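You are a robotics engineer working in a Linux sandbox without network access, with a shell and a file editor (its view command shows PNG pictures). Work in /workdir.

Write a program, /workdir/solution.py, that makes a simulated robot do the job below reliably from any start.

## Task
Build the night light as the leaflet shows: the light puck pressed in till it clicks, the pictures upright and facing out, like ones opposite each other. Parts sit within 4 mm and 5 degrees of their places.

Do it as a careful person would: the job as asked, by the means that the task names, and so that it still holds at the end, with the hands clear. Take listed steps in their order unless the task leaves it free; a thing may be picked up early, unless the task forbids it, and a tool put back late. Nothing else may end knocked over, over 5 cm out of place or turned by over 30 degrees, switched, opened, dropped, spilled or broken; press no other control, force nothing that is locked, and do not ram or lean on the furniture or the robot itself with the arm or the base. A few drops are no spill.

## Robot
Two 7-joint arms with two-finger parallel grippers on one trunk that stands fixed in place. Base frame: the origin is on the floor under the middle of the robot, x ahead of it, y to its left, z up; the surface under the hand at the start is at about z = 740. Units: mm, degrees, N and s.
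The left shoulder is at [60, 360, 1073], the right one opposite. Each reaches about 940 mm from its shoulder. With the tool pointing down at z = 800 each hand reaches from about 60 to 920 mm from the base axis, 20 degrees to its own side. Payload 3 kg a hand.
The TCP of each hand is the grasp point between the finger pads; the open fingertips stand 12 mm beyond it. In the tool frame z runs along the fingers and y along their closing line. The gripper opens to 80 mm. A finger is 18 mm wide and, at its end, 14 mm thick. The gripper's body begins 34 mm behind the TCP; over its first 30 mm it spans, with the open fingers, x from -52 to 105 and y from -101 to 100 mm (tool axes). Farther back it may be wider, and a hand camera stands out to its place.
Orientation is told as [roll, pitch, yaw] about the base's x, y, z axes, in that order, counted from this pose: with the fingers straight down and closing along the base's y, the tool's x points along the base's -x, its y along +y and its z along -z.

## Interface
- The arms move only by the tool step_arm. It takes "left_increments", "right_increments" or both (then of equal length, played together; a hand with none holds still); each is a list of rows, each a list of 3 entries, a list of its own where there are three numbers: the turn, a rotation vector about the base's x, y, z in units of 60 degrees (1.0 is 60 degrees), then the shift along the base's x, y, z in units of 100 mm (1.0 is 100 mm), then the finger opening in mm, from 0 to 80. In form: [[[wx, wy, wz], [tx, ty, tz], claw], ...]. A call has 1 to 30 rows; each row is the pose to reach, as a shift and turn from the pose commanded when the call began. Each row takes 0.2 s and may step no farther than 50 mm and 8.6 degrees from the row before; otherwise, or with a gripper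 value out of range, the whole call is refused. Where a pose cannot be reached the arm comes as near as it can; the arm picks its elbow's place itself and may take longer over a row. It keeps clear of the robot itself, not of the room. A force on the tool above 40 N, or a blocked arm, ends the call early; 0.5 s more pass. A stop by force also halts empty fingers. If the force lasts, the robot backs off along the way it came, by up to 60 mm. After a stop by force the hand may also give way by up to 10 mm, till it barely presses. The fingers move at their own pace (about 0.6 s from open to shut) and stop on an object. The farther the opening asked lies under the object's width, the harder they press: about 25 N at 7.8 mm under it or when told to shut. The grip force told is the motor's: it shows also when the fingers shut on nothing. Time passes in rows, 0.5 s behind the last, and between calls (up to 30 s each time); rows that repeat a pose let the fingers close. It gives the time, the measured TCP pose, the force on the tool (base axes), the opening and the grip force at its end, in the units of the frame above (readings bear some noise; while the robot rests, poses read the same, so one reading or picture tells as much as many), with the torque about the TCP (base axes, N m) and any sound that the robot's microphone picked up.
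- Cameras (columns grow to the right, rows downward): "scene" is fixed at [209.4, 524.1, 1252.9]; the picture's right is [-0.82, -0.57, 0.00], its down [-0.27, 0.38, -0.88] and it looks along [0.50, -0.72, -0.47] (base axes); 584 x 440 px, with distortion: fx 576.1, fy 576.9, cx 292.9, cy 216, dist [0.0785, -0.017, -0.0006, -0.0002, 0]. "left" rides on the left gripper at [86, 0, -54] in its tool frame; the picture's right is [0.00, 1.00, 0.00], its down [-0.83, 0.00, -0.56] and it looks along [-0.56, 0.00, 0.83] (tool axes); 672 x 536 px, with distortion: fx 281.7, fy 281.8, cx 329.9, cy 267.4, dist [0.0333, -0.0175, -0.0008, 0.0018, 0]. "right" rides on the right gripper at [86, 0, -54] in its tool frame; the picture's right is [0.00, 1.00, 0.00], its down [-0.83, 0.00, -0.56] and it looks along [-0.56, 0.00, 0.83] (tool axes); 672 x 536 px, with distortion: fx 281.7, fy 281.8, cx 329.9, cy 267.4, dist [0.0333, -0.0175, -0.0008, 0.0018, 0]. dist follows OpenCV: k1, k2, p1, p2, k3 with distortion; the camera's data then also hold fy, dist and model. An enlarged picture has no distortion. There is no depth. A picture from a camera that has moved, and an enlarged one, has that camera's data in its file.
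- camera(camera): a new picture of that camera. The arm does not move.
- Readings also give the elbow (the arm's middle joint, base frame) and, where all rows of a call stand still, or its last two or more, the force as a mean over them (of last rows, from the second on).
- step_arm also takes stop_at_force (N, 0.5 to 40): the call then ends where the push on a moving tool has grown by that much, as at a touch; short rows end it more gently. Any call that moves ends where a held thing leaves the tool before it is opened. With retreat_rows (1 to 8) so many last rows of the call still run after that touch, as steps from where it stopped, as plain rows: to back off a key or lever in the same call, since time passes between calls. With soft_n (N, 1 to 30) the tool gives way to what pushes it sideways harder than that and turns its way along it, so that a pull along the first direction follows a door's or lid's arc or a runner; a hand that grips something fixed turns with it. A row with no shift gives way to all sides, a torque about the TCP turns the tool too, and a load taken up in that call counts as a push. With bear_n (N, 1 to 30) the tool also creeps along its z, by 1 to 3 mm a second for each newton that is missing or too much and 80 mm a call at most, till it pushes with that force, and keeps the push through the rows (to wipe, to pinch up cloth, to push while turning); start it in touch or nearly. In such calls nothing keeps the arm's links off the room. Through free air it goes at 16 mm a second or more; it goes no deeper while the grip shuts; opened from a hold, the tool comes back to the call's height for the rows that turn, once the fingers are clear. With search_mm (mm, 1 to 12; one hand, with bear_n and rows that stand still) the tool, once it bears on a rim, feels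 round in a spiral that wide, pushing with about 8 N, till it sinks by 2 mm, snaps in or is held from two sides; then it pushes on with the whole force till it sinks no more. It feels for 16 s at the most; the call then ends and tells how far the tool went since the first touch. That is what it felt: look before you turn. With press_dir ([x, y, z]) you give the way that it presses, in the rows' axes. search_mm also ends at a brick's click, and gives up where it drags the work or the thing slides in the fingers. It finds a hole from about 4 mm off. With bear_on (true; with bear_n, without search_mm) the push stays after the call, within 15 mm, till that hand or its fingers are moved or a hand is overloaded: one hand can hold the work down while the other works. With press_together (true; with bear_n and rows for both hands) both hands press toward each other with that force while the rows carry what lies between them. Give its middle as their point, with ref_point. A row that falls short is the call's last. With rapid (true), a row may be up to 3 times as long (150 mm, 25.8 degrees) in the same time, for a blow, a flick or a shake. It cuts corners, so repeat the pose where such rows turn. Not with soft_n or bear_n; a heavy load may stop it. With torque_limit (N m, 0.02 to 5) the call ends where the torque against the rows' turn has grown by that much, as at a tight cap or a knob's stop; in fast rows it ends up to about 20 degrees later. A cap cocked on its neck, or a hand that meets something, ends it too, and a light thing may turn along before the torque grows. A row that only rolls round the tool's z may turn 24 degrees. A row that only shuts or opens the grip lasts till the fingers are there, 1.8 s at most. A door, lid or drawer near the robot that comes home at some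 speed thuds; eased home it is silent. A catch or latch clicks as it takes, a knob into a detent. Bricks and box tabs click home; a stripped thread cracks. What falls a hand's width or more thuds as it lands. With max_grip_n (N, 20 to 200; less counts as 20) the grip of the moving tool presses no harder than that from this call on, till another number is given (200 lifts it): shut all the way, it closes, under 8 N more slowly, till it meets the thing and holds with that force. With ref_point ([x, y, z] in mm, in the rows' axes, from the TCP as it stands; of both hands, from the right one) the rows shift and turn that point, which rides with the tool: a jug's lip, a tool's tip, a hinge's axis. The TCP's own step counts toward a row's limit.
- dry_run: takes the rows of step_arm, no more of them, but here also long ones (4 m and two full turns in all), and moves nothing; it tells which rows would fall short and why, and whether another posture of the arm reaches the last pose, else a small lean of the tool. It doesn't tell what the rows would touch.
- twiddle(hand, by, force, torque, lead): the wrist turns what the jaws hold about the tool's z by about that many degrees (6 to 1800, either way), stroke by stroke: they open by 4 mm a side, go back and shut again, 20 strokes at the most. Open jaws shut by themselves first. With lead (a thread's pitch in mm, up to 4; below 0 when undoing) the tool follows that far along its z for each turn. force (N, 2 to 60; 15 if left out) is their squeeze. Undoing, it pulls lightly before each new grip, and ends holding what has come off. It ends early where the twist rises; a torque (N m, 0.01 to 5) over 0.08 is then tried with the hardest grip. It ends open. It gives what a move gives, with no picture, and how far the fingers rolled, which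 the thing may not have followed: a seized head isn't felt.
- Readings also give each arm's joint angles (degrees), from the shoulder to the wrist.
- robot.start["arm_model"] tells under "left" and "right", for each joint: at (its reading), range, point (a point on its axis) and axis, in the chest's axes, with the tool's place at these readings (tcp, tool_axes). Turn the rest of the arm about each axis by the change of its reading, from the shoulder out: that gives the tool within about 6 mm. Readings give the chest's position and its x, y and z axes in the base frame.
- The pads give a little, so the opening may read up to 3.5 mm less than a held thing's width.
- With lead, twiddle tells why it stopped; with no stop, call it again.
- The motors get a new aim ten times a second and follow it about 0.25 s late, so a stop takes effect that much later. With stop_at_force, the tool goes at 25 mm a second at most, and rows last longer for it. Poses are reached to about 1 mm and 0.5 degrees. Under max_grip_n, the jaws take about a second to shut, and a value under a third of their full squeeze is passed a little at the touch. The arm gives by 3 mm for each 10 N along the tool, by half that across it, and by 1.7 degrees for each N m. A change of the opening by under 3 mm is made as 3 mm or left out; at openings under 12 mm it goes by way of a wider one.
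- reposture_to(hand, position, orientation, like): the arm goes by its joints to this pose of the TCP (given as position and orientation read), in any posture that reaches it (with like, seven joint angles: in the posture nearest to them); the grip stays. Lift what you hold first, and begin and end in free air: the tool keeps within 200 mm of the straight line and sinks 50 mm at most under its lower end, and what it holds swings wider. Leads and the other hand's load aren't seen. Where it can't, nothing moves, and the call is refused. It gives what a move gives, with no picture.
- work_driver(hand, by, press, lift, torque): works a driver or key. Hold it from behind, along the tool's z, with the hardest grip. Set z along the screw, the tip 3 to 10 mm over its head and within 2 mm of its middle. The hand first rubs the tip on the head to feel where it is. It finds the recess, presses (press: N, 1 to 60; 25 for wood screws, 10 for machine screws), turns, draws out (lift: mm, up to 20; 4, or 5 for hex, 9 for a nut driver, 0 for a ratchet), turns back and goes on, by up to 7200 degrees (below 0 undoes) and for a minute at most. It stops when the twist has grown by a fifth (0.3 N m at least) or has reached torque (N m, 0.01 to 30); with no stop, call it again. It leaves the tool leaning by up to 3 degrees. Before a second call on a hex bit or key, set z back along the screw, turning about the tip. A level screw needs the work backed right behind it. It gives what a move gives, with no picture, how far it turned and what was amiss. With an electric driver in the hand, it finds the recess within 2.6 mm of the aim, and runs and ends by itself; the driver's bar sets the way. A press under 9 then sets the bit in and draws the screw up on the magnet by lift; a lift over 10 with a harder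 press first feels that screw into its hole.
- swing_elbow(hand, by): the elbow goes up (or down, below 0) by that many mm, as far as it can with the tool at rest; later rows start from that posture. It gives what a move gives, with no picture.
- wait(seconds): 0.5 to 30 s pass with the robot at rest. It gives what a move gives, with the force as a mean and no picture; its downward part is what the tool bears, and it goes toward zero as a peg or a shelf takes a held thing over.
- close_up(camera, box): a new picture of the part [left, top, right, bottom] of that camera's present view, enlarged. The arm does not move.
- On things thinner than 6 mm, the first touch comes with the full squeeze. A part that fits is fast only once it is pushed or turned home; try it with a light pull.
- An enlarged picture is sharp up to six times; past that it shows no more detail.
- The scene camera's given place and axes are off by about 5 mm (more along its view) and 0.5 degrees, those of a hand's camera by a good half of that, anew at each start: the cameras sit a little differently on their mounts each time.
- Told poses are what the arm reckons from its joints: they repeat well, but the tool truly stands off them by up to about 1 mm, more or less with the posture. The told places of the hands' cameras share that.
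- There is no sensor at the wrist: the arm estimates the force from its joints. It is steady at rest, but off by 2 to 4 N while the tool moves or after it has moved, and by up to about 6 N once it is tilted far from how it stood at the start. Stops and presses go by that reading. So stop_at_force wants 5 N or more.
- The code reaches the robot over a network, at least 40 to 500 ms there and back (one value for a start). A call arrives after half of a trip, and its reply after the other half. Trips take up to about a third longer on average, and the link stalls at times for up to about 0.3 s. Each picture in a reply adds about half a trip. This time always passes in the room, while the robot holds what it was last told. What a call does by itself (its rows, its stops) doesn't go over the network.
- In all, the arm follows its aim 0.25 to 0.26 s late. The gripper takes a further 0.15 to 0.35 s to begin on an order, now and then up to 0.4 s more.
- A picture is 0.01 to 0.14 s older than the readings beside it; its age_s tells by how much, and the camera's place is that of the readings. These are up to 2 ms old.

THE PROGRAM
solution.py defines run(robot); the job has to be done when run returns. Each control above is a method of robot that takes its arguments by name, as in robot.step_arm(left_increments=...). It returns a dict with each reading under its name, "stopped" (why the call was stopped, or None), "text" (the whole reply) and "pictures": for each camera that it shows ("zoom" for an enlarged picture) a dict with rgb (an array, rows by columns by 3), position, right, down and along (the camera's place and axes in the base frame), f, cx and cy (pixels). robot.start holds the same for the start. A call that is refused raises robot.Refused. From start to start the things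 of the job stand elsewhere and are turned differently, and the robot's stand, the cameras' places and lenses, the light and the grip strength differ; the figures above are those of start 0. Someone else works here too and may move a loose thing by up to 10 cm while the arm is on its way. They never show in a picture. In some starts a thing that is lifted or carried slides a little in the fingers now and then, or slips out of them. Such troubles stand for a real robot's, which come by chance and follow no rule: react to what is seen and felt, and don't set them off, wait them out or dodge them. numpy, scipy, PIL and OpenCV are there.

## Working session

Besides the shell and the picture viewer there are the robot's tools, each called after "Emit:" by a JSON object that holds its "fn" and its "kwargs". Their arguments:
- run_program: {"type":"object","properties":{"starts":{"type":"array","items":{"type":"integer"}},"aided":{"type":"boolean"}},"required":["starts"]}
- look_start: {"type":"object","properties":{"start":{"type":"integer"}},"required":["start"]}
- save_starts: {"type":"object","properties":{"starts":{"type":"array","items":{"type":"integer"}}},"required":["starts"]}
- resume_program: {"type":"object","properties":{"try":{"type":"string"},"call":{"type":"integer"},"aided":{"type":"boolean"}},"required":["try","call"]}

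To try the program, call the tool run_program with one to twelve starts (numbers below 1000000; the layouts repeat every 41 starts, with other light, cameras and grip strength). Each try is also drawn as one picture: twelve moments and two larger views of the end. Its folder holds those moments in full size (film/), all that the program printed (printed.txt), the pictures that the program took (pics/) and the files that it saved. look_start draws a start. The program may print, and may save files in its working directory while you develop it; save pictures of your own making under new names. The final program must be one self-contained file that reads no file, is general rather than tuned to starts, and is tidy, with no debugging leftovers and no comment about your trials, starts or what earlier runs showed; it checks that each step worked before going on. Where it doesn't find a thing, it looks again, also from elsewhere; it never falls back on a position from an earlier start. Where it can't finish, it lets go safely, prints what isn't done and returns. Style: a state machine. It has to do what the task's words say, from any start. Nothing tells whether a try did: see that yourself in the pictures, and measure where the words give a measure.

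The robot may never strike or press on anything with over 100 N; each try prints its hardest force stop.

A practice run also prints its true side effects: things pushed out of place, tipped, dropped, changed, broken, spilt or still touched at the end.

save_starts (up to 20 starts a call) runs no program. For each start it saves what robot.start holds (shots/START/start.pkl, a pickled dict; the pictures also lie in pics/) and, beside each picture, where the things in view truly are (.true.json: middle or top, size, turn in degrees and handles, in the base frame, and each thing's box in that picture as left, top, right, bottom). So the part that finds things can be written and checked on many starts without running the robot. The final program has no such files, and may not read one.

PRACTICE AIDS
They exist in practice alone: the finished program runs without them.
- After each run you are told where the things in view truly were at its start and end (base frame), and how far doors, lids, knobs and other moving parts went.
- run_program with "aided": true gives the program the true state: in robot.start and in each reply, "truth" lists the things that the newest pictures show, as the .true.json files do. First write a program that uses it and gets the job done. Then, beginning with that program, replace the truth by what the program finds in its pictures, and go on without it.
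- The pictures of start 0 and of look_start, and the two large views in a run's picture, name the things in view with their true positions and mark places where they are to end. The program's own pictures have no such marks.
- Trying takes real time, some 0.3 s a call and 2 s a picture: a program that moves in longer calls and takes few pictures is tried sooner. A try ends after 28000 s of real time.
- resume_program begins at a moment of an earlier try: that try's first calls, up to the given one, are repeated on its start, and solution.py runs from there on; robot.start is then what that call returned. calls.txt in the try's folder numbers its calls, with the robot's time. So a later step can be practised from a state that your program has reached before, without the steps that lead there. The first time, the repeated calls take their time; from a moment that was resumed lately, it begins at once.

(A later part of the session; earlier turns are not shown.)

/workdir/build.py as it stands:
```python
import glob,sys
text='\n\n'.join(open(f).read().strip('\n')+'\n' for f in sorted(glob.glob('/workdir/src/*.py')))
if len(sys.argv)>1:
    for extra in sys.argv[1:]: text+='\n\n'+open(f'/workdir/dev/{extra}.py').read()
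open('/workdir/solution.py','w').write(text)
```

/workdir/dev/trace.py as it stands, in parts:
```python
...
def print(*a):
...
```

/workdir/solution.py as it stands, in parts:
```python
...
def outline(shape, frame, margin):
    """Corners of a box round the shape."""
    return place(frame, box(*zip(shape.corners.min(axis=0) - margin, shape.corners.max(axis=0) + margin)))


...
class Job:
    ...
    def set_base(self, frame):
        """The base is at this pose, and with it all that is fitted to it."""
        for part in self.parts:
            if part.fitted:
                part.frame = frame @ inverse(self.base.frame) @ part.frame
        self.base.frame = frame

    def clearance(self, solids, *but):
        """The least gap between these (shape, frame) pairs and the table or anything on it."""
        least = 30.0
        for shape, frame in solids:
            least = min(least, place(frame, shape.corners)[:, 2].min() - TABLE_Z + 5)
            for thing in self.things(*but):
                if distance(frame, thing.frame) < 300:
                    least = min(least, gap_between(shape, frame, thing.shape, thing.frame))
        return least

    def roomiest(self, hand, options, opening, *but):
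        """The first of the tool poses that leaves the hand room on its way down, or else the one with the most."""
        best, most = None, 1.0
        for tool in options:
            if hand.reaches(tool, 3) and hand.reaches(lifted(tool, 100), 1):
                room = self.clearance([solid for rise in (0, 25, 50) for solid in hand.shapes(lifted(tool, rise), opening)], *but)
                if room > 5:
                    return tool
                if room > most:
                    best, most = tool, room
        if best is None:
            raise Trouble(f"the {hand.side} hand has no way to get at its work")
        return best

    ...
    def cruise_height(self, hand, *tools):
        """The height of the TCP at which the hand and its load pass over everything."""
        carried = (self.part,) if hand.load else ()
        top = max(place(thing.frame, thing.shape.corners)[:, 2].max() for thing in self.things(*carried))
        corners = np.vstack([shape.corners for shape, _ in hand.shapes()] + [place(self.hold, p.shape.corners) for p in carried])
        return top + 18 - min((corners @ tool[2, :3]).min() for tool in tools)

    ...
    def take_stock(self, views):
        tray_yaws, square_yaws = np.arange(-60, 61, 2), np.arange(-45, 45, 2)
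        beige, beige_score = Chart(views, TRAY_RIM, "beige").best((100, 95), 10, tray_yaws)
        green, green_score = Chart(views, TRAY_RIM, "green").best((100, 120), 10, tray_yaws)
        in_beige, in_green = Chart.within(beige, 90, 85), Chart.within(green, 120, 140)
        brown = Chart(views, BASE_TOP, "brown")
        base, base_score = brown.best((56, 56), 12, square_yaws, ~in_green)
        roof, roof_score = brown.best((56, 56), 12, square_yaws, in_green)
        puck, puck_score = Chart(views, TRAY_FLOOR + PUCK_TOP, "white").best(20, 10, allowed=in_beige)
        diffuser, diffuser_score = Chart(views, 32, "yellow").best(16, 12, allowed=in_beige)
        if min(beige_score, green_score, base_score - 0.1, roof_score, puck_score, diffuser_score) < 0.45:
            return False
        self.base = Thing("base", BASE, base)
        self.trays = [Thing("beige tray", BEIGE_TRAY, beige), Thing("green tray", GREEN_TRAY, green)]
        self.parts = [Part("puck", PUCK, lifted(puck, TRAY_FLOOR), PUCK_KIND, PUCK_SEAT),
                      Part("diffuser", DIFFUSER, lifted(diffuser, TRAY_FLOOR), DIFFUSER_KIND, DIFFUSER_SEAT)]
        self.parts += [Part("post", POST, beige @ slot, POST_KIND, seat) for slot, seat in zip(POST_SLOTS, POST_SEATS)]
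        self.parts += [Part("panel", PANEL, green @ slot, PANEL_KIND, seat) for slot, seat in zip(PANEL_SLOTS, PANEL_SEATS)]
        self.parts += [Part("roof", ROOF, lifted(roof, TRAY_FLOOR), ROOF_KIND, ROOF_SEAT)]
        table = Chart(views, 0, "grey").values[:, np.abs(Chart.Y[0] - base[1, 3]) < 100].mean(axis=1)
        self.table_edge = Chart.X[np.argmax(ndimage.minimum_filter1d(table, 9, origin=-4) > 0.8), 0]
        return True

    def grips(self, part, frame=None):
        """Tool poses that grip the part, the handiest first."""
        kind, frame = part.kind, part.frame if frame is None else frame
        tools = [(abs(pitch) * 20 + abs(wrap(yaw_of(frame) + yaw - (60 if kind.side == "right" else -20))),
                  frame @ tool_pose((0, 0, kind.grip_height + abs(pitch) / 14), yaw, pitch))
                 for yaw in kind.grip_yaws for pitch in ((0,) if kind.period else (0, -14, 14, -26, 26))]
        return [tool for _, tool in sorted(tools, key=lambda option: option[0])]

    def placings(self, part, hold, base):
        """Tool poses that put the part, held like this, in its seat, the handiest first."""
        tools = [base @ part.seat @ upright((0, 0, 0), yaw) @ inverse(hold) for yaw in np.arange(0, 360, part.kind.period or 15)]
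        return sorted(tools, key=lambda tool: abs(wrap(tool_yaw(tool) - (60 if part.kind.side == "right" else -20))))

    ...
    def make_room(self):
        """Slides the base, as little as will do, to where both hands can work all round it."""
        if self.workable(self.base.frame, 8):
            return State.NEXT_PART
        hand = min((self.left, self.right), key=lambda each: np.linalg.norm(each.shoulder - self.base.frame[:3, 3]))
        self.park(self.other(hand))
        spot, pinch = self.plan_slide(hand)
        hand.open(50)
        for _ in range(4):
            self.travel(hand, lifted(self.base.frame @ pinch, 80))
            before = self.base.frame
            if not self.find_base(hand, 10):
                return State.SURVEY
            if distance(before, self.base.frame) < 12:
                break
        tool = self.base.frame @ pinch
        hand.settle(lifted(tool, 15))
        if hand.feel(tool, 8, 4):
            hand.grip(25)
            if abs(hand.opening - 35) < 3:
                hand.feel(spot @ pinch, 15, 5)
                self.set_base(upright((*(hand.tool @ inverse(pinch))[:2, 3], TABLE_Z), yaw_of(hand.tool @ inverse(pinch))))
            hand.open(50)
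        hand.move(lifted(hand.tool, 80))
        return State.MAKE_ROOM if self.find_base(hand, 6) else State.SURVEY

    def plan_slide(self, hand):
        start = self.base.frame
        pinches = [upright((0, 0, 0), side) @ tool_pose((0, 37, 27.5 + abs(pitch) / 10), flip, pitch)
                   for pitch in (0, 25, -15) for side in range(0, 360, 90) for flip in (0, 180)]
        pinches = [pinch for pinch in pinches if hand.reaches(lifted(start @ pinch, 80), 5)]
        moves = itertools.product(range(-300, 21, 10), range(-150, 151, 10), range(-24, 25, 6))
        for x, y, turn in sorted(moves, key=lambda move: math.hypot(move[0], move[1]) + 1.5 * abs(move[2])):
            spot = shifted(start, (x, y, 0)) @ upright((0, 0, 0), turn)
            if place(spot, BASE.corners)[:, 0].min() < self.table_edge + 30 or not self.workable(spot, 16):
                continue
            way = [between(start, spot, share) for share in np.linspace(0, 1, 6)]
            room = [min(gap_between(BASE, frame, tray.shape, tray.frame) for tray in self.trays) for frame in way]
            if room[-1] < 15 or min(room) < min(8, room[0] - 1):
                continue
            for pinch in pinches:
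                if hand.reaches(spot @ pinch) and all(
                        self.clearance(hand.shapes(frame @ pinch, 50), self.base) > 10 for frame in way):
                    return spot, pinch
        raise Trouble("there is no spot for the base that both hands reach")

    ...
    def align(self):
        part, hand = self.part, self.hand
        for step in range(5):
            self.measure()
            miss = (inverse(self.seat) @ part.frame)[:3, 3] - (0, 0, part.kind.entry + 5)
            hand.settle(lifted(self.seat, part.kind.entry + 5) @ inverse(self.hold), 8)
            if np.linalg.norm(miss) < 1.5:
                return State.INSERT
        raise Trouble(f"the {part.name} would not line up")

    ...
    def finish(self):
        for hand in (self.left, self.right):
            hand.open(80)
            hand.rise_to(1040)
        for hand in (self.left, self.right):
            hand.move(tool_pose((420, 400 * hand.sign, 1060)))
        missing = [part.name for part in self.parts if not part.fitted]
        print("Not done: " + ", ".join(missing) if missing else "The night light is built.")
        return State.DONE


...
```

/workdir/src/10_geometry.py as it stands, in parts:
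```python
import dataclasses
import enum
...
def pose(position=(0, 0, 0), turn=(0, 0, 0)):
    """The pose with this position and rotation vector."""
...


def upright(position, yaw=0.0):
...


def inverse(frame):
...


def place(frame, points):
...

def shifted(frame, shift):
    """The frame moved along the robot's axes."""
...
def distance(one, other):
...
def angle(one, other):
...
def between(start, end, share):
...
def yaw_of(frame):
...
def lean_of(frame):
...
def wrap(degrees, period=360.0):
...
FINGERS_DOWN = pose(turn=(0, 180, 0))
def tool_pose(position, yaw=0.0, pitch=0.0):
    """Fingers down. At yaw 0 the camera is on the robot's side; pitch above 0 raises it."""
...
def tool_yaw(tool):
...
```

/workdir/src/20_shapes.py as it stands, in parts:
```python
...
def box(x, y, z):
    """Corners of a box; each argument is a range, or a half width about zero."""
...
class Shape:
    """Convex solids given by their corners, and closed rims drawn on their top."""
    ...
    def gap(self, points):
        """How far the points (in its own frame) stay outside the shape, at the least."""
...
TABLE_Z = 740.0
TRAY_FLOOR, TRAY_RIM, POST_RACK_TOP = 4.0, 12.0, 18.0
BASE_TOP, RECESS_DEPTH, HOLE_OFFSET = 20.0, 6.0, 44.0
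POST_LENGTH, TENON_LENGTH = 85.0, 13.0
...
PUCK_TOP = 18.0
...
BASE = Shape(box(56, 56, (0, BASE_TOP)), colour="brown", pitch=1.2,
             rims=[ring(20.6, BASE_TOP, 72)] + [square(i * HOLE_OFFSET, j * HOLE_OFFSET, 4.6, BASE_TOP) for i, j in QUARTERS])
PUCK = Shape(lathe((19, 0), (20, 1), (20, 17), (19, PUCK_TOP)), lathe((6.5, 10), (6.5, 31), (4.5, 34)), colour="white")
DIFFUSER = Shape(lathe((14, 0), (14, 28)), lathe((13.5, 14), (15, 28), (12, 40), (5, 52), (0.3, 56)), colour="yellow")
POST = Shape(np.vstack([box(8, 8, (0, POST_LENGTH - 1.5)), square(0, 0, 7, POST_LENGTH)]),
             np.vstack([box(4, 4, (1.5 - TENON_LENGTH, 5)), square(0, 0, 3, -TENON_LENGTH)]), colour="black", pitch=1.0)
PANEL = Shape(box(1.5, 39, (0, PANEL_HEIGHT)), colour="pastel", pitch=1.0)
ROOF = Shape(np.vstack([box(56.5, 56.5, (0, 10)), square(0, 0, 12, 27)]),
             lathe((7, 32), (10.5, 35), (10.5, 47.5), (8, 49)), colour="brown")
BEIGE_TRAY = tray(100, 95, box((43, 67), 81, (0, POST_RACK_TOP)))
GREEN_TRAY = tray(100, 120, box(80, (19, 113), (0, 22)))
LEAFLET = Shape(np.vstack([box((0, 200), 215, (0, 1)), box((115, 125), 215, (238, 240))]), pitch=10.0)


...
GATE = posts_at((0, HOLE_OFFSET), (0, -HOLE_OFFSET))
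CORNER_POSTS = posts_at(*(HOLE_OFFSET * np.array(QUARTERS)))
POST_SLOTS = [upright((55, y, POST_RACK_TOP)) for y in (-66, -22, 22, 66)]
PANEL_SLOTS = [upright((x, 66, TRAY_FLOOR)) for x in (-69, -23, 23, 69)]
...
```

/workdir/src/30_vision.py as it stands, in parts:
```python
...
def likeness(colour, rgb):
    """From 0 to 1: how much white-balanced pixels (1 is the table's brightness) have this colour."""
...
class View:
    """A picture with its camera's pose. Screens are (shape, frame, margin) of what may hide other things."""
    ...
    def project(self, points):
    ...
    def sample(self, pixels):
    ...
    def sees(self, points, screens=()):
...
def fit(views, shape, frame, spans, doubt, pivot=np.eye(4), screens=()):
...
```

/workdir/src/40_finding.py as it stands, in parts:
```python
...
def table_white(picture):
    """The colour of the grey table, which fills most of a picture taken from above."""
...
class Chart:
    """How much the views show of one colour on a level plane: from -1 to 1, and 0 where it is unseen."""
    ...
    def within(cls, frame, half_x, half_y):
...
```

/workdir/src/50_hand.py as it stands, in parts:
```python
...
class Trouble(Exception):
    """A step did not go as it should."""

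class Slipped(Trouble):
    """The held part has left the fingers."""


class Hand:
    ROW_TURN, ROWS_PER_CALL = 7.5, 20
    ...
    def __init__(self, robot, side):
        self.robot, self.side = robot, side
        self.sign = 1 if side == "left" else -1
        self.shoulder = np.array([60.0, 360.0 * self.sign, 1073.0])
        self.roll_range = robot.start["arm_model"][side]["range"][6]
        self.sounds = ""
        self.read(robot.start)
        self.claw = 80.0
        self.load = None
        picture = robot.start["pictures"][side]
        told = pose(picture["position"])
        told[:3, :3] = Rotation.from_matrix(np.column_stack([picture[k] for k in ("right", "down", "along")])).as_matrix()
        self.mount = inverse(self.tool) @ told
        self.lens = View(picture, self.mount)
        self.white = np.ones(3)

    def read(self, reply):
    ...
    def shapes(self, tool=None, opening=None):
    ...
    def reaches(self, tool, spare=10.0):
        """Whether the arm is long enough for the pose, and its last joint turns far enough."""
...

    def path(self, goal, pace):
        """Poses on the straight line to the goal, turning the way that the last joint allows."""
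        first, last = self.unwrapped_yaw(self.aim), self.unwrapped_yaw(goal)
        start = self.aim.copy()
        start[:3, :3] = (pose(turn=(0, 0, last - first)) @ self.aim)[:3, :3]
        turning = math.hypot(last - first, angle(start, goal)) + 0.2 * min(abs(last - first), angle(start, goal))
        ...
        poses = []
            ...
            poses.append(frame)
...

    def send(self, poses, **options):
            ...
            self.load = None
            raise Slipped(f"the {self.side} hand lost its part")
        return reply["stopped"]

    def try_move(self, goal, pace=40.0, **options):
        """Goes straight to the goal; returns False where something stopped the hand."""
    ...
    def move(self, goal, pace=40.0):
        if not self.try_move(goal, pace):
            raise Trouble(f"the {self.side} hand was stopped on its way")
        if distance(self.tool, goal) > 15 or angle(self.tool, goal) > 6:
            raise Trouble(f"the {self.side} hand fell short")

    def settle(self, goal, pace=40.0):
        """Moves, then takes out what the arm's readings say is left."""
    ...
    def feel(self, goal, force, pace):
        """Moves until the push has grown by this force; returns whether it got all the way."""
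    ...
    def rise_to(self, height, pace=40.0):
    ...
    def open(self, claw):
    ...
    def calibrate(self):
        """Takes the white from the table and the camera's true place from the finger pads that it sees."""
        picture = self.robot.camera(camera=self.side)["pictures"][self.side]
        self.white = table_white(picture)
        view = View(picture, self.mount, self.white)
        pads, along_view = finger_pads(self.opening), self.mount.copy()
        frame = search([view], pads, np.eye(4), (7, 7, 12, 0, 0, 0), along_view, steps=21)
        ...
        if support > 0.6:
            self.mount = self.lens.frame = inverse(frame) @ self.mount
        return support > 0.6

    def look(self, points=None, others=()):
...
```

```bash
cd /workdir && cat > dev/fits.py <<'E'
"""fits.py RUN...: statistics of the fits per state and shape."""
import sys,re,numpy as np,collections
S=collections.defaultdict(list)
for d in sys.argv[1:]:
    st=None
    for l in open(d+'/trace.txt'):
        m=re.match(r'== (\w+) (\w*)',l)
        if m: st=m.group(1)+' '+m.group(2); k=0
        m=re.match(r'\s+fit\[(\d+)\] (\w+) .* moved \[(.*?)\] \[(.*?)\] support (\S+)',l)
        if m: S[st,m.group(2)].append((float(m.group(5)),np.linalg.norm(np.array(m.group(3).split(),float)),np.linalg.norm(np.array(m.group(4).split(),float)),d.split('start')[1]+':'+m.group(1)))
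for (st,sh),v in S.items():
    a=np.array([x[:3] for x in v])
    print(f"{st:17s}{sh:13s} n{len(v):4d} sup min {a[:,0].min():.2f} p10 {np.percentile(a[:,0],10):.2f} med {np.median(a[:,0]):.2f} ({v[a[:,0].argmin()][3]}) | mv med {np.median(a[:,1]):.1f} max {a[:,1].max():.1f} ({v[a[:,1].argmax()][3]}) | rot max {a[:,2].max():.1f} ({v[a[:,2].argmax()][3]})")
E
python3 dev/fits.py runs/012_start*
```

```text
survey           pads          n  24 sup min 0.71 p10 0.73 med 0.76 (12:3) | mv med 4.0 max 9.6 (13:3) | rot max 0.6 (13:3)
make_room        BASE          n  20 sup min 0.88 p10 0.89 med 0.98 (42:12) | mv med 2.0 max 4.4 (19:11) | rot max 1.8 (19:11)
locate puck      PUCK          n  15 sup min 0.11 p10 0.41 med 0.83 (9:25) | mv med 1.1 max 11.9 (9:25) | rot max 0.0 (10:30)
grasp puck       PUCK          n  13 sup min 0.15 p10 0.80 med 0.92 (15:34) | mv med 0.4 max 1.5 (15:34) | rot max 0.0 (10:35)
align puck       BASE          n  24 sup min 0.81 p10 0.84 med 0.93 (11:47) | mv med 0.6 max 2.5 (16:28) | rot max 2.0 (17:32)
align puck       PUCK          n  25 sup min 0.80 p10 0.83 med 0.90 (18:53) | mv med 0.3 max 2.0 (16:29) | rot max 2.2 (19:44)
check puck       BASE          n  12 sup min 0.86 p10 0.88 med 0.95 (14:46) | mv med 1.5 max 3.0 (14:46) | rot max 0.3 (13:79)
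check puck       PUCK          n  12 sup min 0.81 p10 0.81 med 0.83 (16:50) | mv med 1.4 max 2.4 (14:47) | rot max 0.7 (11:63)
locate diffuser  DIFFUSER      n  12 sup min 0.67 p10 0.67 med 0.72 (11:67) | mv med 2.5 max 4.1 (42:71) | rot max 0.0 (10:67)
grasp diffuser   DIFFUSER      n  12 sup min 0.92 p10 0.92 med 0.97 (16:58) | mv med 0.4 max 0.9 (13:89) | rot max 0.0 (10:74)
align diffuser   BASE          n  24 sup min 0.82 p10 0.87 med 0.94 (14:75) | mv med 0.4 max 1.6 (16:66) | rot max 0.1 (12:85)
align diffuser   DIFFUSER      n  24 sup min 0.98 p10 0.99 med 1.00 (17:73) | mv med 0.2 max 1.2 (13:99) | rot max 1.3 (9:88)
check diffuser   BASE          n  12 sup min 0.86 p10 0.89 med 0.96 (14:86) | mv med 0.7 max 1.2 (17:82) | rot max 0.1 (15:110)
check diffuser   DIFFUSER      n  12 sup min 0.76 p10 0.87 med 0.93 (11:94) | mv med 0.8 max 1.2 (16:81) | rot max 1.9 (17:83)
locate post      POST          n  48 sup min 0.78 p10 0.82 med 0.88 (17:156) | mv med 3.0 max 4.9 (11:97) | rot max 1.5 (9:202)
grasp post       POST          n  48 sup min 0.76 p10 0.82 med 0.86 (13:191) | mv med 0.4 max 1.5 (42:224) | rot max 0.5 (42:224)
align post       BASE          n  97 sup min 0.83 p10 0.92 med 0.96 (14:175) | mv med 0.5 max 2.4 (13:167) | rot max 0.6 (13:236)
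align post       POST          n  97 sup min 0.82 p10 0.85 med 0.88 (10:182) | mv med 0.2 max 1.7 (19:160) | rot max 1.3 (19:164)
check post       BASE          n  48 sup min 0.83 p10 0.90 med 0.97 (14:191) | mv med 0.5 max 1.5 (17:213) | rot max 0.4 (42:216)
check post       POST          n  48 sup min 0.87 p10 0.88 med 0.90 (13:181) | mv med 0.7 max 1.8 (9:165) | rot max 0.6 (13:148)
locate panel     PANEL         n  48 sup min 0.82 p10 0.93 med 0.98 (18:318) | mv med 3.0 max 5.2 (42:253) | rot max 1.1 (42:253)
grasp panel      PANEL         n  48 sup min 0.91 p10 0.97 med 1.00 (9:280) | mv med 0.7 max 1.8 (13:295) | rot max 0.4 (42:287)
align panel      GATE          n 194 sup min 0.74 p10 0.81 med 0.89 (19:358) | mv med 1.3 max 3.9 (13:270) | rot max 1.1 (16:230)
align panel      PANEL         n 107 sup min 0.38 p10 0.78 med 0.92 (17:307) | mv med 0.6 max 16.9 (17:307) | rot max 12.4 (17:240)
check panel      BASE          n  48 sup min 0.83 p10 0.87 med 0.97 (18:345) | mv med 0.9 max 2.9 (10:257) | rot max 0.7 (18:281)
check panel      PANEL         n  48 sup min 0.88 p10 0.91 med 0.96 (11:254) | mv med 5.6 max 9.2 (19:374) | rot max 1.6 (42:309)
locate roof      ROOF          n  12 sup min 0.30 p10 0.59 med 0.92 (19:380) | mv med 5.0 max 10.9 (19:380) | rot max 2.5 (16:345)
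grasp roof       ROOF          n  11 sup min 0.62 p10 0.64 med 0.91 (16:349) | mv med 0.3 max 2.4 (13:394) | rot max 0.1 (12:365)
align roof       CORNER_POSTS  n  22 sup min 0.88 p10 0.93 med 0.94 (42:396) | mv med 1.3 max 2.6 (18:398) | rot max 0.6 (18:398)
align roof       ROOF          n  22 sup min 0.80 p10 0.83 med 0.90 (42:392) | mv med 0.5 max 2.8 (15:398) | rot max 2.9 (10:370)
check roof       BASE          n  11 sup min 0.87 p10 0.96 med 0.99 (18:410) | mv med 0.7 max 1.5 (15:409) | rot max 0.1 (18:410)
check roof       ROOF          n  11 sup min 0.95 p10 0.95 med 0.96 (13:415) | mv med 0.6 max 1.2 (10:384) | rot max 1.3 (18:411)
```

```bash
cd /workdir && cp -r src src_v1 && python3 - <<'E'
p='src/20_shapes.py';s=open(p).read()
s=s.replace('''LEAFLET = Shape(np.vstack([box((0, 200), 215, (0, 1)), box((115, 125), 215, (238, 240))]), pitch=10.0)
''','')
open(p,'w').write(s)
p='src/50_hand.py';s=open(p).read()
s=s.replace('''class Slipped(Trouble):
    """The held part has left the fingers."""


''','')
s=s.replace('''            raise Slipped(f"the {self.side} hand lost its part")''','''            raise Trouble(f"the {self.side} hand lost its part")''')
s=s.replace('''        if not self.try_move(goal, pace):
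            raise Trouble(f"the {self.side} hand was stopped on its way")
''','''        if not self.try_move(goal, pace):
            self.send([self.tool] * 4)
            raise Trouble(f"the {self.side} hand was stopped on its way")
''')
s=s.replace('''        self.white = np.ones(3)
''','''        self.white = None
''')
s=s.replace('''        self.white = table_white(picture)
        view = View(picture, self.mount, self.white)
''','''        white = table_white(picture)
        view = View(picture, self.mount, white)
''')
s=s.replace('''            self.mount = self.lens.frame = inverse(frame) @ self.mount
        return support > 0.6
''','''            self.mount = self.lens.frame = inverse(frame) @ self.mount
            self.white = white
''')
open(p,'w').write(s)
E
cat > src/60_job.py <<'E'
# ---------------------------------------------------------------------------
# The parts
# ---------------------------------------------------------------------------

@dataclasses.dataclass(frozen=True)
class Kind:
    shape: Shape
    side: str           # the hand that fits it
    period: float       # turning it by this much about its z changes nothing; 0 for a round part
    grip_yaws: range    # ways to turn the hand for a grip
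    grip_height: float  # of the TCP above its foot
    claw: float         # opening on the way to it
    width: float        # opening while it is held
    squeeze: float
    entry: float        # how far above its seat it first meets its mate


PUCK_KIND = Kind(PUCK, "left", 0, range(0, 360, 15), 31.5, 32, 12.5, 40, RECESS_DEPTH)
DIFFUSER_KIND = Kind(DIFFUSER, "left", 0, range(0, 360, 15), 32, 46, 28.5, 25, 16)
POST_KIND = Kind(POST, "left", 90, range(0, 360, 90), 77, 30, 16, 40, TENON_LENGTH)
PANEL_KIND = Kind(PANEL, "right", 360, range(90, 360, 180), 75, 22, 3, 40, POST_LENGTH)
ROOF_KIND = Kind(ROOF, "right", 90, range(0, 360, 90), 45, 40, 20.7, 60, 7)

# How the parts that stand free show on a chart: the height, half sides or radius, and band of their outline.
OUTLINES = {PUCK_KIND: (TRAY_FLOOR + PUCK_TOP, 20, 10), DIFFUSER_KIND: (32, 16, 12), ROOF_KIND: (BASE_TOP, (56, 56), 12)}

# Seats, in the frame of the base. The panels go round it, each with its picture outward.
PUCK_SEAT = upright((0, 0, BASE_TOP - RECESS_DEPTH))
DIFFUSER_SEAT = shifted(PUCK_SEAT, (0, 0, PUCK_TOP))
POST_SEATS = [upright((i * HOLE_OFFSET, j * HOLE_OFFSET, BASE_TOP)) for i, j in ((1, -1), (1, 1), (-1, -1), (-1, 1))]
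PANEL_SEATS = [upright((0, 0, 0), yaw) @ upright((HOLE_OFFSET, 0, BASE_TOP), 180) for yaw in (0, -90, 180, 90)]
ROOF_SEAT = upright((0, 0, BASE_TOP + POST_LENGTH - ROOF_KIND.entry))

SQUARE_YAWS = np.arange(-45, 45, 2)


@dataclasses.dataclass(eq=False)
class Thing:
    name: str
    shape: Shape
    frame: np.ndarray = None


@dataclasses.dataclass(eq=False)
class Part(Thing):
    kind: Kind = None
    tray: Thing = None
    slot: np.ndarray = None     # in the frame of the tray, for a part that stands in a rack
    seat: np.ndarray = None     # in the frame of the base
    colour: str = None
    fitted: bool = False


def lifted(frame, height):
    return shifted(frame, (0, 0, height))


def outline(shape, frame, margin):
    """Corners of a box round the shape."""
    return place(frame, box(*zip(shape.corners.min(axis=0) - margin, shape.corners.max(axis=0) + margin)))


def gap_between(one, one_frame, other, other_frame):
    into = inverse(other_frame) @ one_frame
    return min(other.gap(place(into, one.skin)), one.gap(place(inverse(into), other.skin)))


def read_panel(view, frame, screens):
    """The colour of a panel, and whether the face that the view shows bears a figure."""
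    y, z = np.meshgrid(np.arange(-30.0, 31), np.arange(22.0, 76))
    points = place(frame, np.stack([0 * y, y, z], axis=-1))
    rgb = view.sample(view.project(points))
    seen = view.sees(points.reshape(-1, 3), screens).reshape(y.shape)
    green = cv2.GaussianBlur(rgb[..., 1], (3, 3), 0.7)
    darker = green < 0.8 * ndimage.grey_closing(green, (25, 25))
    return max(("pink", "blue"), key=lambda colour: likeness(colour, rgb)[seen].sum()), darker[seen].mean() > 0.04


# ---------------------------------------------------------------------------
# The job
# ---------------------------------------------------------------------------

class State(enum.Enum):
    SURVEY = enum.auto()
    MAKE_ROOM = enum.auto()
    NEXT_PART = enum.auto()
    LOCATE = enum.auto()
    GRASP = enum.auto()
    CARRY = enum.auto()
    ALIGN = enum.auto()
    INSERT = enum.auto()
    PRESS = enum.auto()
    CHECK = enum.auto()
    PUT_BACK = enum.auto()
    GIVE_UP = enum.auto()
    WITHDRAW = enum.auto()
    DONE = enum.auto()


class Job:
    """The left hand fits the puck, the diffuser and the posts; then it watches the right hand fit the rest."""

    VISITS = 8
    SURVEY_SPOTS = (((660, 130, 15), (660, -230, 15)), ((700, 200, 0), (700, -130, 0)), ((560, 260, 10), (560, -360, 10)))

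    def __init__(self, robot):
        self.robot = robot
        self.hands = {side: Hand(robot, side) for side in ("left", "right")}
        self.left, self.right = self.hands.values()
        self.base = Thing("base", BASE)
        beige, green = self.trays = Thing("beige tray", BEIGE_TRAY), Thing("green tray", GREEN_TRAY)
        stock = [("puck", PUCK_KIND, beige, None, PUCK_SEAT), ("diffuser", DIFFUSER_KIND, beige, None, DIFFUSER_SEAT),
                 *[("post", POST_KIND, beige, *spots) for spots in zip(POST_SLOTS, POST_SEATS)],
                 *[("panel", PANEL_KIND, green, *spots) for spots in zip(PANEL_SLOTS, PANEL_SEATS)],
                 ("roof", ROOF_KIND, green, None, ROOF_SEAT)]
        self.parts = [Part(name, kind.shape, None, kind, *rest) for name, kind, *rest in stock]
        self.table_edge = None
        self.hand, self.part = self.left, self.parts[0]
        self.grasp_pose = None      # of the tool, as it takes the part
        self.origin = None          # of the part, as it was taken
        self.hold = None            # of the part, in the tool frame
        self.seat = None            # of the part, once it is in its place
        self.visits = collections.Counter()

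    def run(self):
        after_trouble = {State.GIVE_UP: State.WITHDRAW, State.WITHDRAW: State.DONE}
        state = State.SURVEY
        while state is not State.DONE:
            self.visits[state, self.part] += 1
            if self.visits[state, self.part] > self.VISITS:
                state = State.GIVE_UP
            try:
                state = getattr(self, state.name.lower())()
            except (Trouble, self.robot.Refused) as trouble:
                print(f"{state.name}: {trouble}")
                state = after_trouble.get(state, State.SURVEY)
        missing = [part.name for part in self.parts if not part.fitted]
        print("Not fitted: " + ", ".join(missing) if missing else "The night light is built.")

    # What is where

    def other(self, hand):
        return self.right if hand is self.left else self.left

    def things(self, *but):
        return [thing for thing in (self.base, *self.trays, *self.parts) if thing.frame is not None and thing not in but]

    def screens(self, *but):
        return [(thing.shape, thing.frame, -0.3) for thing in self.things(*but)]

    def set_base(self, frame):
        """The base is at this pose, and with it all that is fitted to it."""
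        self.base.frame = frame
        for part in self.parts:
            if part.fitted:
                part.frame = frame @ part.seat

    def look(self, hand, points=None):
        return hand.look(points, self.other(hand).shapes())

    def fit_base(self, views, span):
        """Finds the base round where it is believed to be; returns the support."""
        frame, support = fit(views, BASE, self.base.frame, (span, span, 0, 0, 0, 2 + span / 4), (2, 2, 0.5, 0, 0, 2),
                             screens=self.screens(self.base))
        if support > 0.6:
            self.set_base(frame)
        return support

    def find_base(self, span):
        if self.fit_base([self.look(self.hand, outline(BASE, self.base.frame, span + 4))], span) <= 0.6:
            raise Trouble("the base is not where it was")

    def take_stock(self, views):
        """Finds the trays, the base and the parts still to come; returns whether all were found."""
        for tray, colour, half in zip(self.trays, ("beige", "green"), ((100, 95), (100, 120))):
            tray.frame, score = Chart(views, TRAY_RIM, colour).best(half, 10, np.arange(-60, 61, 2))
            if score < 0.4:
                return False
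        for part in self.parts:
            if part.slot is not None:
                part.frame = part.tray.frame @ part.slot
        if not self.spot_base(views):
            return False
        table = Chart(views, 0, "grey").values[:, np.abs(Chart.Y[0] - self.base.frame[1, 3]) < 100].mean(axis=1)
        if self.table_edge is None:
            self.table_edge = Chart.X[np.argmax(ndimage.minimum_filter1d(table, 9, origin=-4) > 0.8), 0]
        held = self.part if self.hand.load else None
        return all([self.spot(part, views) for part in self.parts if part.slot is None and not part.fitted and part is not held])

    def spot_base(self, views):
        begun = self.parts[0].fitted
        if begun and self.fit_base(views, 6) > 0.75:
            return True
        allowed = Chart.within(self.base.frame, 130, 130) if begun else True
        frame, score = Chart(views, BASE_TOP, "brown").best(
            (56, 56), 12, SQUARE_YAWS, allowed & ~Chart.within(self.trays[1].frame, 120, 140))
        if not begun:
            self.set_base(frame)
            return score > 0.5
        before = self.base.frame
        self.set_base(upright(frame[:3, 3], yaw_of(before) + wrap(yaw_of(frame) - yaw_of(before), 90)))
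        if self.fit_base(views, 14) > 0.6:
            return True
        self.set_base(before)
        return False

    def spot(self, part, views):
        """Finds a part that stands free: in its tray, or near where it was last seen."""
        if part.kind not in OUTLINES:
            return False
        height, half, band = OUTLINES[part.kind]
        allowed = Chart.within(part.tray.frame, 100, 110)
        if part.frame is not None:
            allowed |= Chart.within(upright(part.frame[:3, 3]), 140, 140)
        if part.kind is ROOF_KIND:
            allowed &= ~Chart.within(self.base.frame, 70, 70)
        frame, score = Chart(views, height, part.shape.colour).best(half, band, SQUARE_YAWS if part.kind.period else (0,), allowed)
        if score > 0.45:
            in_tray = any(abs(place(inverse(tray.frame), frame[:3, 3])[:2] / tray.shape.corners[:, :2].max(axis=0)).max() < 1
                          for tray in self.trays)
            part.frame = lifted(frame, TRAY_FLOOR * in_tray)
        return score > 0.45

    def sight(self, part, spans):
        """Looks closely for the part round where it is believed to stand; returns its pose and the view."""
        turn = 3 if part.kind.period else 0
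        best = (0.0, None, None)
        for span in spans:
            if best[0] < 0.8:
                view = self.look(self.hand, outline(part.shape, part.frame, span + 3))
                frame, support = fit([view], part.shape, part.frame, (span, span, 0, 0, 0, turn), (3, 3, 0.2, 0, 0, turn),
                                     screens=self.screens(part))
                best = max(best, (support, frame, view), key=lambda found: found[0])
        if best[0] < 0.55:
            raise Trouble(f"the {part.name} is not where it was")
        return best[1:]

    def view_seat(self):
        """The seat's pose and views of the part, taken from the same spot so that the arm's own errors cancel."""
        part = self.part
        if self.hand is self.left:
            self.find_base(5)
            return self.base.frame @ part.seat, [self.look(self.hand, outline(part.shape, part.frame, 5))]
        seat = self.base.frame @ part.seat
        posts, frame = (GATE, seat) if part.kind is PANEL_KIND else (CORNER_POSTS, lifted(self.base.frame, BASE_TOP))
        points = np.vstack([outline(posts, frame, 6), outline(part.shape, part.frame, 6)])
        own, watching = self.look(self.right, points), self.look(self.left, points)
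        screens = self.screens(*[each for each in self.parts if each.kind is POST_KIND])
        seen, support = frame, 1.0
        if part.kind is PANEL_KIND:
            seen, support = fit([own], posts, frame, (4, 4, 0, 0, 0, 2), (2, 2, 0.5, 0, 0, 2), screens=screens)
        watched, second = fit([watching], posts, seen, (5, 5, 3, 0, 0, 0), (2, 2, 2, 0, 0, 0.3), screens=screens)
        if min(support, second) < 0.55:
            raise Trouble("the posts are not where they were")
        watching.frame = seen @ inverse(watched) @ watching.frame
        return seen @ inverse(frame) @ seat, [own, watching]

    def measure(self):
        """Finds the seat, and how the part lies in the fingers."""
        part, hand = self.part, self.hand
        part.frame = hand.tool @ self.hold
        seat, views = self.view_seat()
        turn = 2 if part.kind.period else 0
        best = (part.frame, 0.0)
        for tilt, span in ((0, 4), (0, 12), (7, 12), (-7, 12), (14, 12), (-14, 12)):
            if best[1] < 0.75:
                guess = hand.tool @ pose(turn=(0, tilt, 0)) @ self.hold
                found = fit(views, part.shape, guess, (span, 0, span, 0, 4, 0), (3, 1, 3, 0.5, 3, turn),
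                            inverse(self.hold), self.screens(part))
                best = max(best, found, key=lambda each: each[1])
        if best[1] < 0.55:
            raise Trouble(f"the {part.name} was not made out in the fingers")
        part.frame, self.hold = best[0], inverse(hand.tool) @ best[0]
        turn = wrap(yaw_of(part.frame) - yaw_of(seat))
        self.seat = seat @ upright((0, 0, 0), turn - wrap(turn, part.kind.period) if part.kind.period else turn)

    # Planning

    def clearance(self, solids, *but):
        """The least gap between these (shape, frame) pairs and the table or anything on it."""
        least = 30.0
        for shape, frame in solids:
            least = min(least, place(frame, shape.corners)[:, 2].min() - TABLE_Z + 5)
            for thing in self.things(*but):
                if distance(frame, thing.frame) < 300:
                    least = min(least, gap_between(shape, frame, thing.shape, thing.frame))
        return least

    def roomiest(self, options, opening, *but):
        """The first of the tool poses that leaves the hand room on its way down, or else the one with the most."""
        hand, best, most = self.hand, None, 1.0
        for tool in options:
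            if hand.reaches(tool, 3) and hand.reaches(lifted(tool, 100), 1):
                room = self.clearance([solid for rise in (0, 25, 50) for solid in hand.shapes(lifted(tool, rise), opening)], *but)
                if room > 5:
                    return tool
                if room > most:
                    best, most = tool, room
        if best is None:
            raise Trouble(f"the {hand.side} hand has no way to get at its work")
        return best

    def grips(self, part):
        """Tool poses that grip the part, the handiest first."""
        kind = part.kind
        ways = itertools.product(kind.grip_yaws, (0,) if kind.period else (0, -14, 14, -26, 26))
        tools = [part.frame @ tool_pose((0, 0, kind.grip_height + abs(pitch) / 14), yaw, pitch) for yaw, pitch in ways]
        return sorted(tools, key=self.hands[kind.side].awkwardness)

    def placings(self, part, hold, base):
        """Tool poses that put the part, held like this, in its seat, the handiest first."""
        tools = [base @ part.seat @ upright((0, 0, 0), yaw) @ inverse(hold) for yaw in np.arange(0, 360, part.kind.period or 15)]
        return sorted(tools, key=self.hands[part.kind.side].awkwardness)

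    def useful_grips(self, part, base, spare):
        """The grips from which the hand can bring the part to its seat, with the base at this pose."""
        hand = self.hands[part.kind.side]
        return (grip for grip in self.grips(part) if hand.reaches(grip, 0) and any(
            hand.reaches(lifted(tool, 120), spare) for tool in self.placings(part, inverse(grip) @ part.frame, base)))

    def workable(self, base, spare):
        return all(next(self.useful_grips(part, base, spare), None) is not None
                   for part in self.parts if part.kind.period and not part.fitted)

    def handles(self):
        """Ways to hold the base: the thing that is gripped, the tool's pose on the base, and the width of the grip."""
        if not self.parts[0].fitted:
            return [(self.base, upright((0, 0, 0), side) @ tool_pose((0, 37, 28.5 + abs(pitch) / 10), flip, pitch), 35)
                    for pitch in (0, 25, -15) for side in range(0, 360, 90) for flip in (0, 180)]
        return [(part, inverse(self.base.frame) @ grip, part.kind.width)
                for part in self.parts[::-1] if part.fitted for grip in self.grips(part)]

    def plan_slide(self):
        """The nearest free spot for the base at which both hands can work all round it, and a handle to bring it there."""
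        hand, start = self.hand, self.base.frame
        lamp = [self.base, *[part for part in self.parts if part.fitted]]
        handles = [(pinch, width) for thing, pinch, width in self.handles() if hand.reaches(lifted(start @ pinch, 80), 5)
                   and self.clearance(hand.shapes(start @ pinch, width + 15), thing) > 2]
        moves = itertools.product(range(-300, 21, 10), range(-150, 151, 10), range(-24, 25, 6))
        for x, y, turn in sorted(moves, key=lambda move: math.hypot(move[0], move[1]) + 1.5 * abs(move[2])):
            spot = shifted(start, (x, y, 0)) @ upright((0, 0, 0), turn)
            if place(spot, BASE.corners)[:, 0].min() < self.table_edge + 30 or not self.workable(spot, 16):
                continue
            way = [between(start, spot, share) for share in np.linspace(0, 1, 6)]
            room = [min(gap_between(BASE, frame, thing.shape, thing.frame) for thing in self.things(*lamp)) for frame in way]
            if room[-1] < 15 or min(room) < min(8, room[0] - 1):
                continue
            for pinch, width in handles:
                if hand.reaches(spot @ pinch) and all(
                        self.clearance(hand.shapes(frame @ pinch, width + 15), *lamp) > 10 for frame in way):
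                    return spot, pinch, width
        raise Trouble("there is no spot for the base that both hands reach")

    # Getting about

    def cruise_height(self, hand, *tools):
        """The height of the TCP at which the hand and its load pass over everything."""
        carried = (self.part,) if hand.load else ()
        top = max((place(thing.frame, thing.shape.corners)[:, 2].max() for thing in self.things(*carried)), default=TABLE_Z + 150)
        corners = np.vstack([shape.corners for shape, _ in hand.shapes()] + [place(self.hold, p.shape.corners) for p in carried])
        return top + 18 - min((corners @ tool[2, :3]).min() for tool in tools)

    def travel(self, hand, goal):
        height = max(self.cruise_height(hand, hand.tool, goal), min(hand.tool[2, 3], goal[2, 3]))
        hand.rise_to(height)
        if goal[2, 3] < height:
            hand.move(lifted(goal, height - goal[2, 3]))
        hand.move(goal)

    def park(self, hand):
        spot = tool_pose((420, 400 * hand.sign, 1060))
        if distance(hand.tool, spot) > 20:
            self.travel(hand, spot)

    def watch(self):
        """The left hand goes to watch the lamp across its corner."""
        side = np.clip(135 + wrap(yaw_of(self.base.frame), 90), 105, 165)
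        tool = tool_pose((0, 0, 0), side - 180, -33)
        camera = tool @ self.left.mount
        spot = shifted(tool, place(self.base.frame, (0, 0, 115)) - 340 * camera[:3, 2] - camera[:3, 3])
        if distance(self.left.tool, spot) > 20:
            self.travel(self.left, spot)

    def back_off(self, hand):
        """Lifts the hand clear; an empty hand first lets go of anything that it may touch."""
        if not hand.load:
            hand.open(min(80, hand.opening + 8))
        hand.rise_to(TABLE_Z + 200, 20)
        if not hand.load:
            hand.open(80)

    # States

    def survey(self):
        """Looks over the table from above, from more and more spots until everything is found."""
        hands, views = (self.hand, self.other(self.hand)), []
        self.back_off(self.hand)
        for count in range(len(self.SURVEY_SPOTS)):
            spots = self.SURVEY_SPOTS[(self.visits[State.SURVEY, self.part] - 1 + count) % len(self.SURVEY_SPOTS)]
            for hand in hands:
                x, y, pitch = spots[hand is self.right]
                self.travel(hand, tool_pose((x, y, 1070), 0, pitch))
                if hand.white is None:
                    hand.calibrate()
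            if self.left.white is not None and self.right.white is not None:
                views += [self.look(hand) for hand in hands]
                if self.hand.load:
                    self.part.frame = self.hand.tool @ self.hold
                    for view in views[-2:]:
                        view.hands.append((self.part.shape, self.part.frame, 5.0))
                if self.take_stock(views):
                    return State.MAKE_ROOM
        raise Trouble("not everything was found")

    def make_room(self):
        """Slides the base, as little as will do, to where both hands can work all round it."""
        if self.hand.load:
            reached = any(self.hand.reaches(lifted(tool, 120), 2) for tool in self.placings(self.part, self.hold, self.base.frame))
            return State.NEXT_PART if reached else State.PUT_BACK
        if self.workable(self.base.frame, 2 if self.parts[0].fitted else 8):
            return State.NEXT_PART
        hand = self.hand = min(self.hands.values(), key=lambda each: np.linalg.norm(each.shoulder - self.base.frame[:3, 3]))
        self.park(self.other(hand))
        spot, pinch, width = self.plan_slide()
        self.travel(hand, lifted(self.base.frame @ pinch, 80))
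        hand.open(width + 15)
        self.find_base(10)
        tool = upright((*self.base.frame[:2, 3], TABLE_Z), yaw_of(self.base.frame)) @ pinch
        hand.settle(lifted(tool, 22))
        if hand.feel(tool, 8, 2):
            hand.grip(25)
            if abs(hand.opening - width) < 3:
                hand.feel(spot @ pinch, 15, 5)
                moved = hand.tool @ inverse(pinch)
                self.set_base(upright((*moved[:2, 3], TABLE_Z), yaw_of(moved)))
            hand.open(width + 15)
        hand.move(lifted(hand.tool, 80))
        self.find_base(6)
        return State.MAKE_ROOM

    def next_part(self):
        part = next((part for part in self.parts if not part.fitted), None)
        if part is None:
            return State.WITHDRAW
        self.part, self.hand = part, self.hands[part.kind.side]
        if self.hand is self.left:
            self.park(self.right)
        else:
            self.watch()
        return State.CARRY if self.hand.load else State.LOCATE

    def locate(self):
        """Finds the part closely, from above its grip; a panel is looked at aslant, to see its face."""
        part, hand = self.part, self.hand
        grip = self.roomiest(self.useful_grips(part, self.base.frame, 2), part.kind.claw, part)
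        above = lifted(grip, 60)
        if part.kind is PANEL_KIND:
            above = tool_pose(above[:3, 3], tool_yaw(grip) - wrap(tool_yaw(grip)) / 2)
        self.travel(hand, above)
        hand.open(80)
        part.frame, view = self.sight(part, (10, 24))
        if part.kind is PANEL_KIND:
            part.colour, figure = read_panel(view, part.frame, self.screens(part))
            if figure != (place(inverse(part.frame), view.frame[:3, 3])[0] < 0):
                part.frame = part.frame @ upright((0, 0, 0), 180)
            colours = [each.colour for each in self.parts if each.kind is PANEL_KIND and (each.fitted or each is part)]
            if colours.count(part.colour) > 2:
                raise Trouble("the panel's colour was not made out")
            part.seat = PANEL_SEATS[(part.colour != colours[0]) + 2 * (colours.count(part.colour) - 1)]
        self.grasp_pose = self.roomiest(self.useful_grips(part, self.base.frame, 2), part.kind.claw, part)
        return State.GRASP

    def grasp(self):
        part, hand, kind = self.part, self.hand, self.part.kind
        hand.open(kind.claw)
        self.travel(hand, lifted(self.grasp_pose, 60)) if angle(hand.tool, self.grasp_pose) > 60 else hand.move(lifted(self.grasp_pose, 60))
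        hand.settle(lifted(self.grasp_pose, 18 + part.shape.corners[:, 2].max() - kind.grip_height))
        if distance(self.sight(part, (2,))[0], part.frame) > 4 or not hand.feel(self.grasp_pose, 8, 4):
            raise Trouble(f"the {part.name} is not between the fingers")
        hand.settle(self.grasp_pose)
        hand.grip(kind.squeeze)
        if abs(hand.opening - kind.width) > 2.2:
            raise Trouble(f"the fingers did not close on the {part.name}")
        hand.load, hand.sounds = hand.opening, ""
        self.origin, self.hold = part.frame, inverse(self.grasp_pose) @ part.frame
        hand.move(lifted(self.grasp_pose, 24), 8)
        part.slot = None
        return State.CARRY

    def carry(self):
        part = self.part
        low = [each for each in self.parts if each.fitted and each.kind in (PUCK_KIND, DIFFUSER_KIND)]
        tool = self.roomiest(self.placings(part, self.hold, self.base.frame), part.kind.claw, part, self.base, *low)
        self.travel(self.hand, lifted(tool, part.kind.entry + 22))
        return State.ALIGN

    def align(self):
        """Brings the part just above its seat, until the pictures confirm that it is there."""
        part, hover = self.part, self.part.kind.entry + 5
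        for _ in range(5):
            self.measure()
            self.hand.settle(lifted(self.seat, hover) @ inverse(self.hold), 8)
            if distance(part.frame, lifted(self.seat, hover)) < 1.5:
                return State.INSERT
        raise Trouble(f"the {part.name} would not line up")

    def insert(self):
        """Lowers the part by feel, and lets go only if it stops at the depth of its seat."""
        part, hand = self.part, self.hand
        tool = self.seat @ inverse(self.hold)
        entered = hand.feel(lifted(tool, max(part.kind.entry - 5, 1)), 8, 1.5)
        if entered and part.kind.entry > 10:
            entered = hand.feel(lifted(tool, 3), 10, 4)
        if entered:
            hand.feel(lifted(tool, -4), 8, 1.0)
        if hand.tool[2, 3] - tool[2, 3] > (4.5 if part.kind is PUCK_KIND else 2.5):
            hand.move(lifted(tool, part.kind.entry + 8), 8)
            return State.ALIGN
        hand.send([hand.tool])
        hand.open(part.kind.width + 8)
        part.frame = self.seat
        return State.PRESS if part.kind is PUCK_KIND else State.CHECK

    def press(self):
        """Presses on the puck with a fingertip on each side of its light, harder and harder until it clicks."""
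        hand = self.hand
        tool = tool_pose(place(self.seat, (0, 0, PUCK_TOP + 12)), tool_yaw(hand.tool))
        hand.move(lifted(hand.tool, 8), 8)
        hand.settle(lifted(tool, 5))
        for depth in range(3, 40, 3):
            if "snap" in hand.sounds or not hand.try_move(lifted(tool, -depth), 1.5):
                break
        hand.move(lifted(tool, 5), 8)
        return State.CHECK if "snap" in hand.sounds else State.PRESS

    def check(self):
        """Looks whether the part sits in its seat; if it stands off, it is taken again."""
        part, hand = self.part, self.hand
        hand.move(lifted(hand.tool, 25), 10)
        hand.open(80)
        hand.move(lifted(hand.tool, 35))
        if hand is self.right:
            self.find_base(4)
        seat, views = self.view_seat()
        frame, support = fit(views, part.shape, seat, (3, 3, 3, 0, 0, 0), (2, 2, 2, 1, 1, 2 if part.kind.period else 0),
                             screens=self.screens(part))
        clicked = part.kind is PUCK_KIND
        if not clicked and (support < 0.55 or distance(frame, seat) > 3.5 or angle(frame, seat) > 4):
            raise Trouble(f"the {part.name} does not sit in its seat")
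        part.fitted, part.frame = True, seat
        return State.NEXT_PART

    def put_back(self):
        """Lowers the held part by feel to where it was taken from."""
        tool = self.origin @ inverse(self.hold)
        self.travel(self.hand, lifted(tool, 24))
        self.hand.feel(lifted(tool, -2), 8, 1.5)
        self.hand.open(self.part.kind.width + 8)
        self.part.frame = self.origin
        return State.SURVEY

    def give_up(self):
        if self.hand.load:
            self.put_back()
        return State.WITHDRAW

    def withdraw(self):
        for hand in (self.hand, self.other(self.hand)):
            self.back_off(hand)
            self.park(hand)
        return State.DONE


def run(robot):
    Job(robot).run()
E
python3 - <<'E'
p='/workdir/src/10_geometry.py';s=open(p).read()
s=s.replace("import dataclasses","import collections\nimport dataclasses")
open(p,'w').write(s)
p='/workdir/src/50_hand.py';s=open(p).read()
s=s.replace('''    def path(self, goal, pace):''','''    def awkwardness(self, tool):
        return 20 * round(lean_of(tool @ FINGERS_DOWN) / 5) * 5 + abs(wrap(tool_yaw(tool) - (-20 if self.side == "left" else 60)))

    def path(self, goal, pace):''')
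open(p,'w').write(s)
E
python3 build.py trace; python3 -c "
import sys;sys.path.insert(0,'/workdir');import solution"
```

```text
(no output)
```

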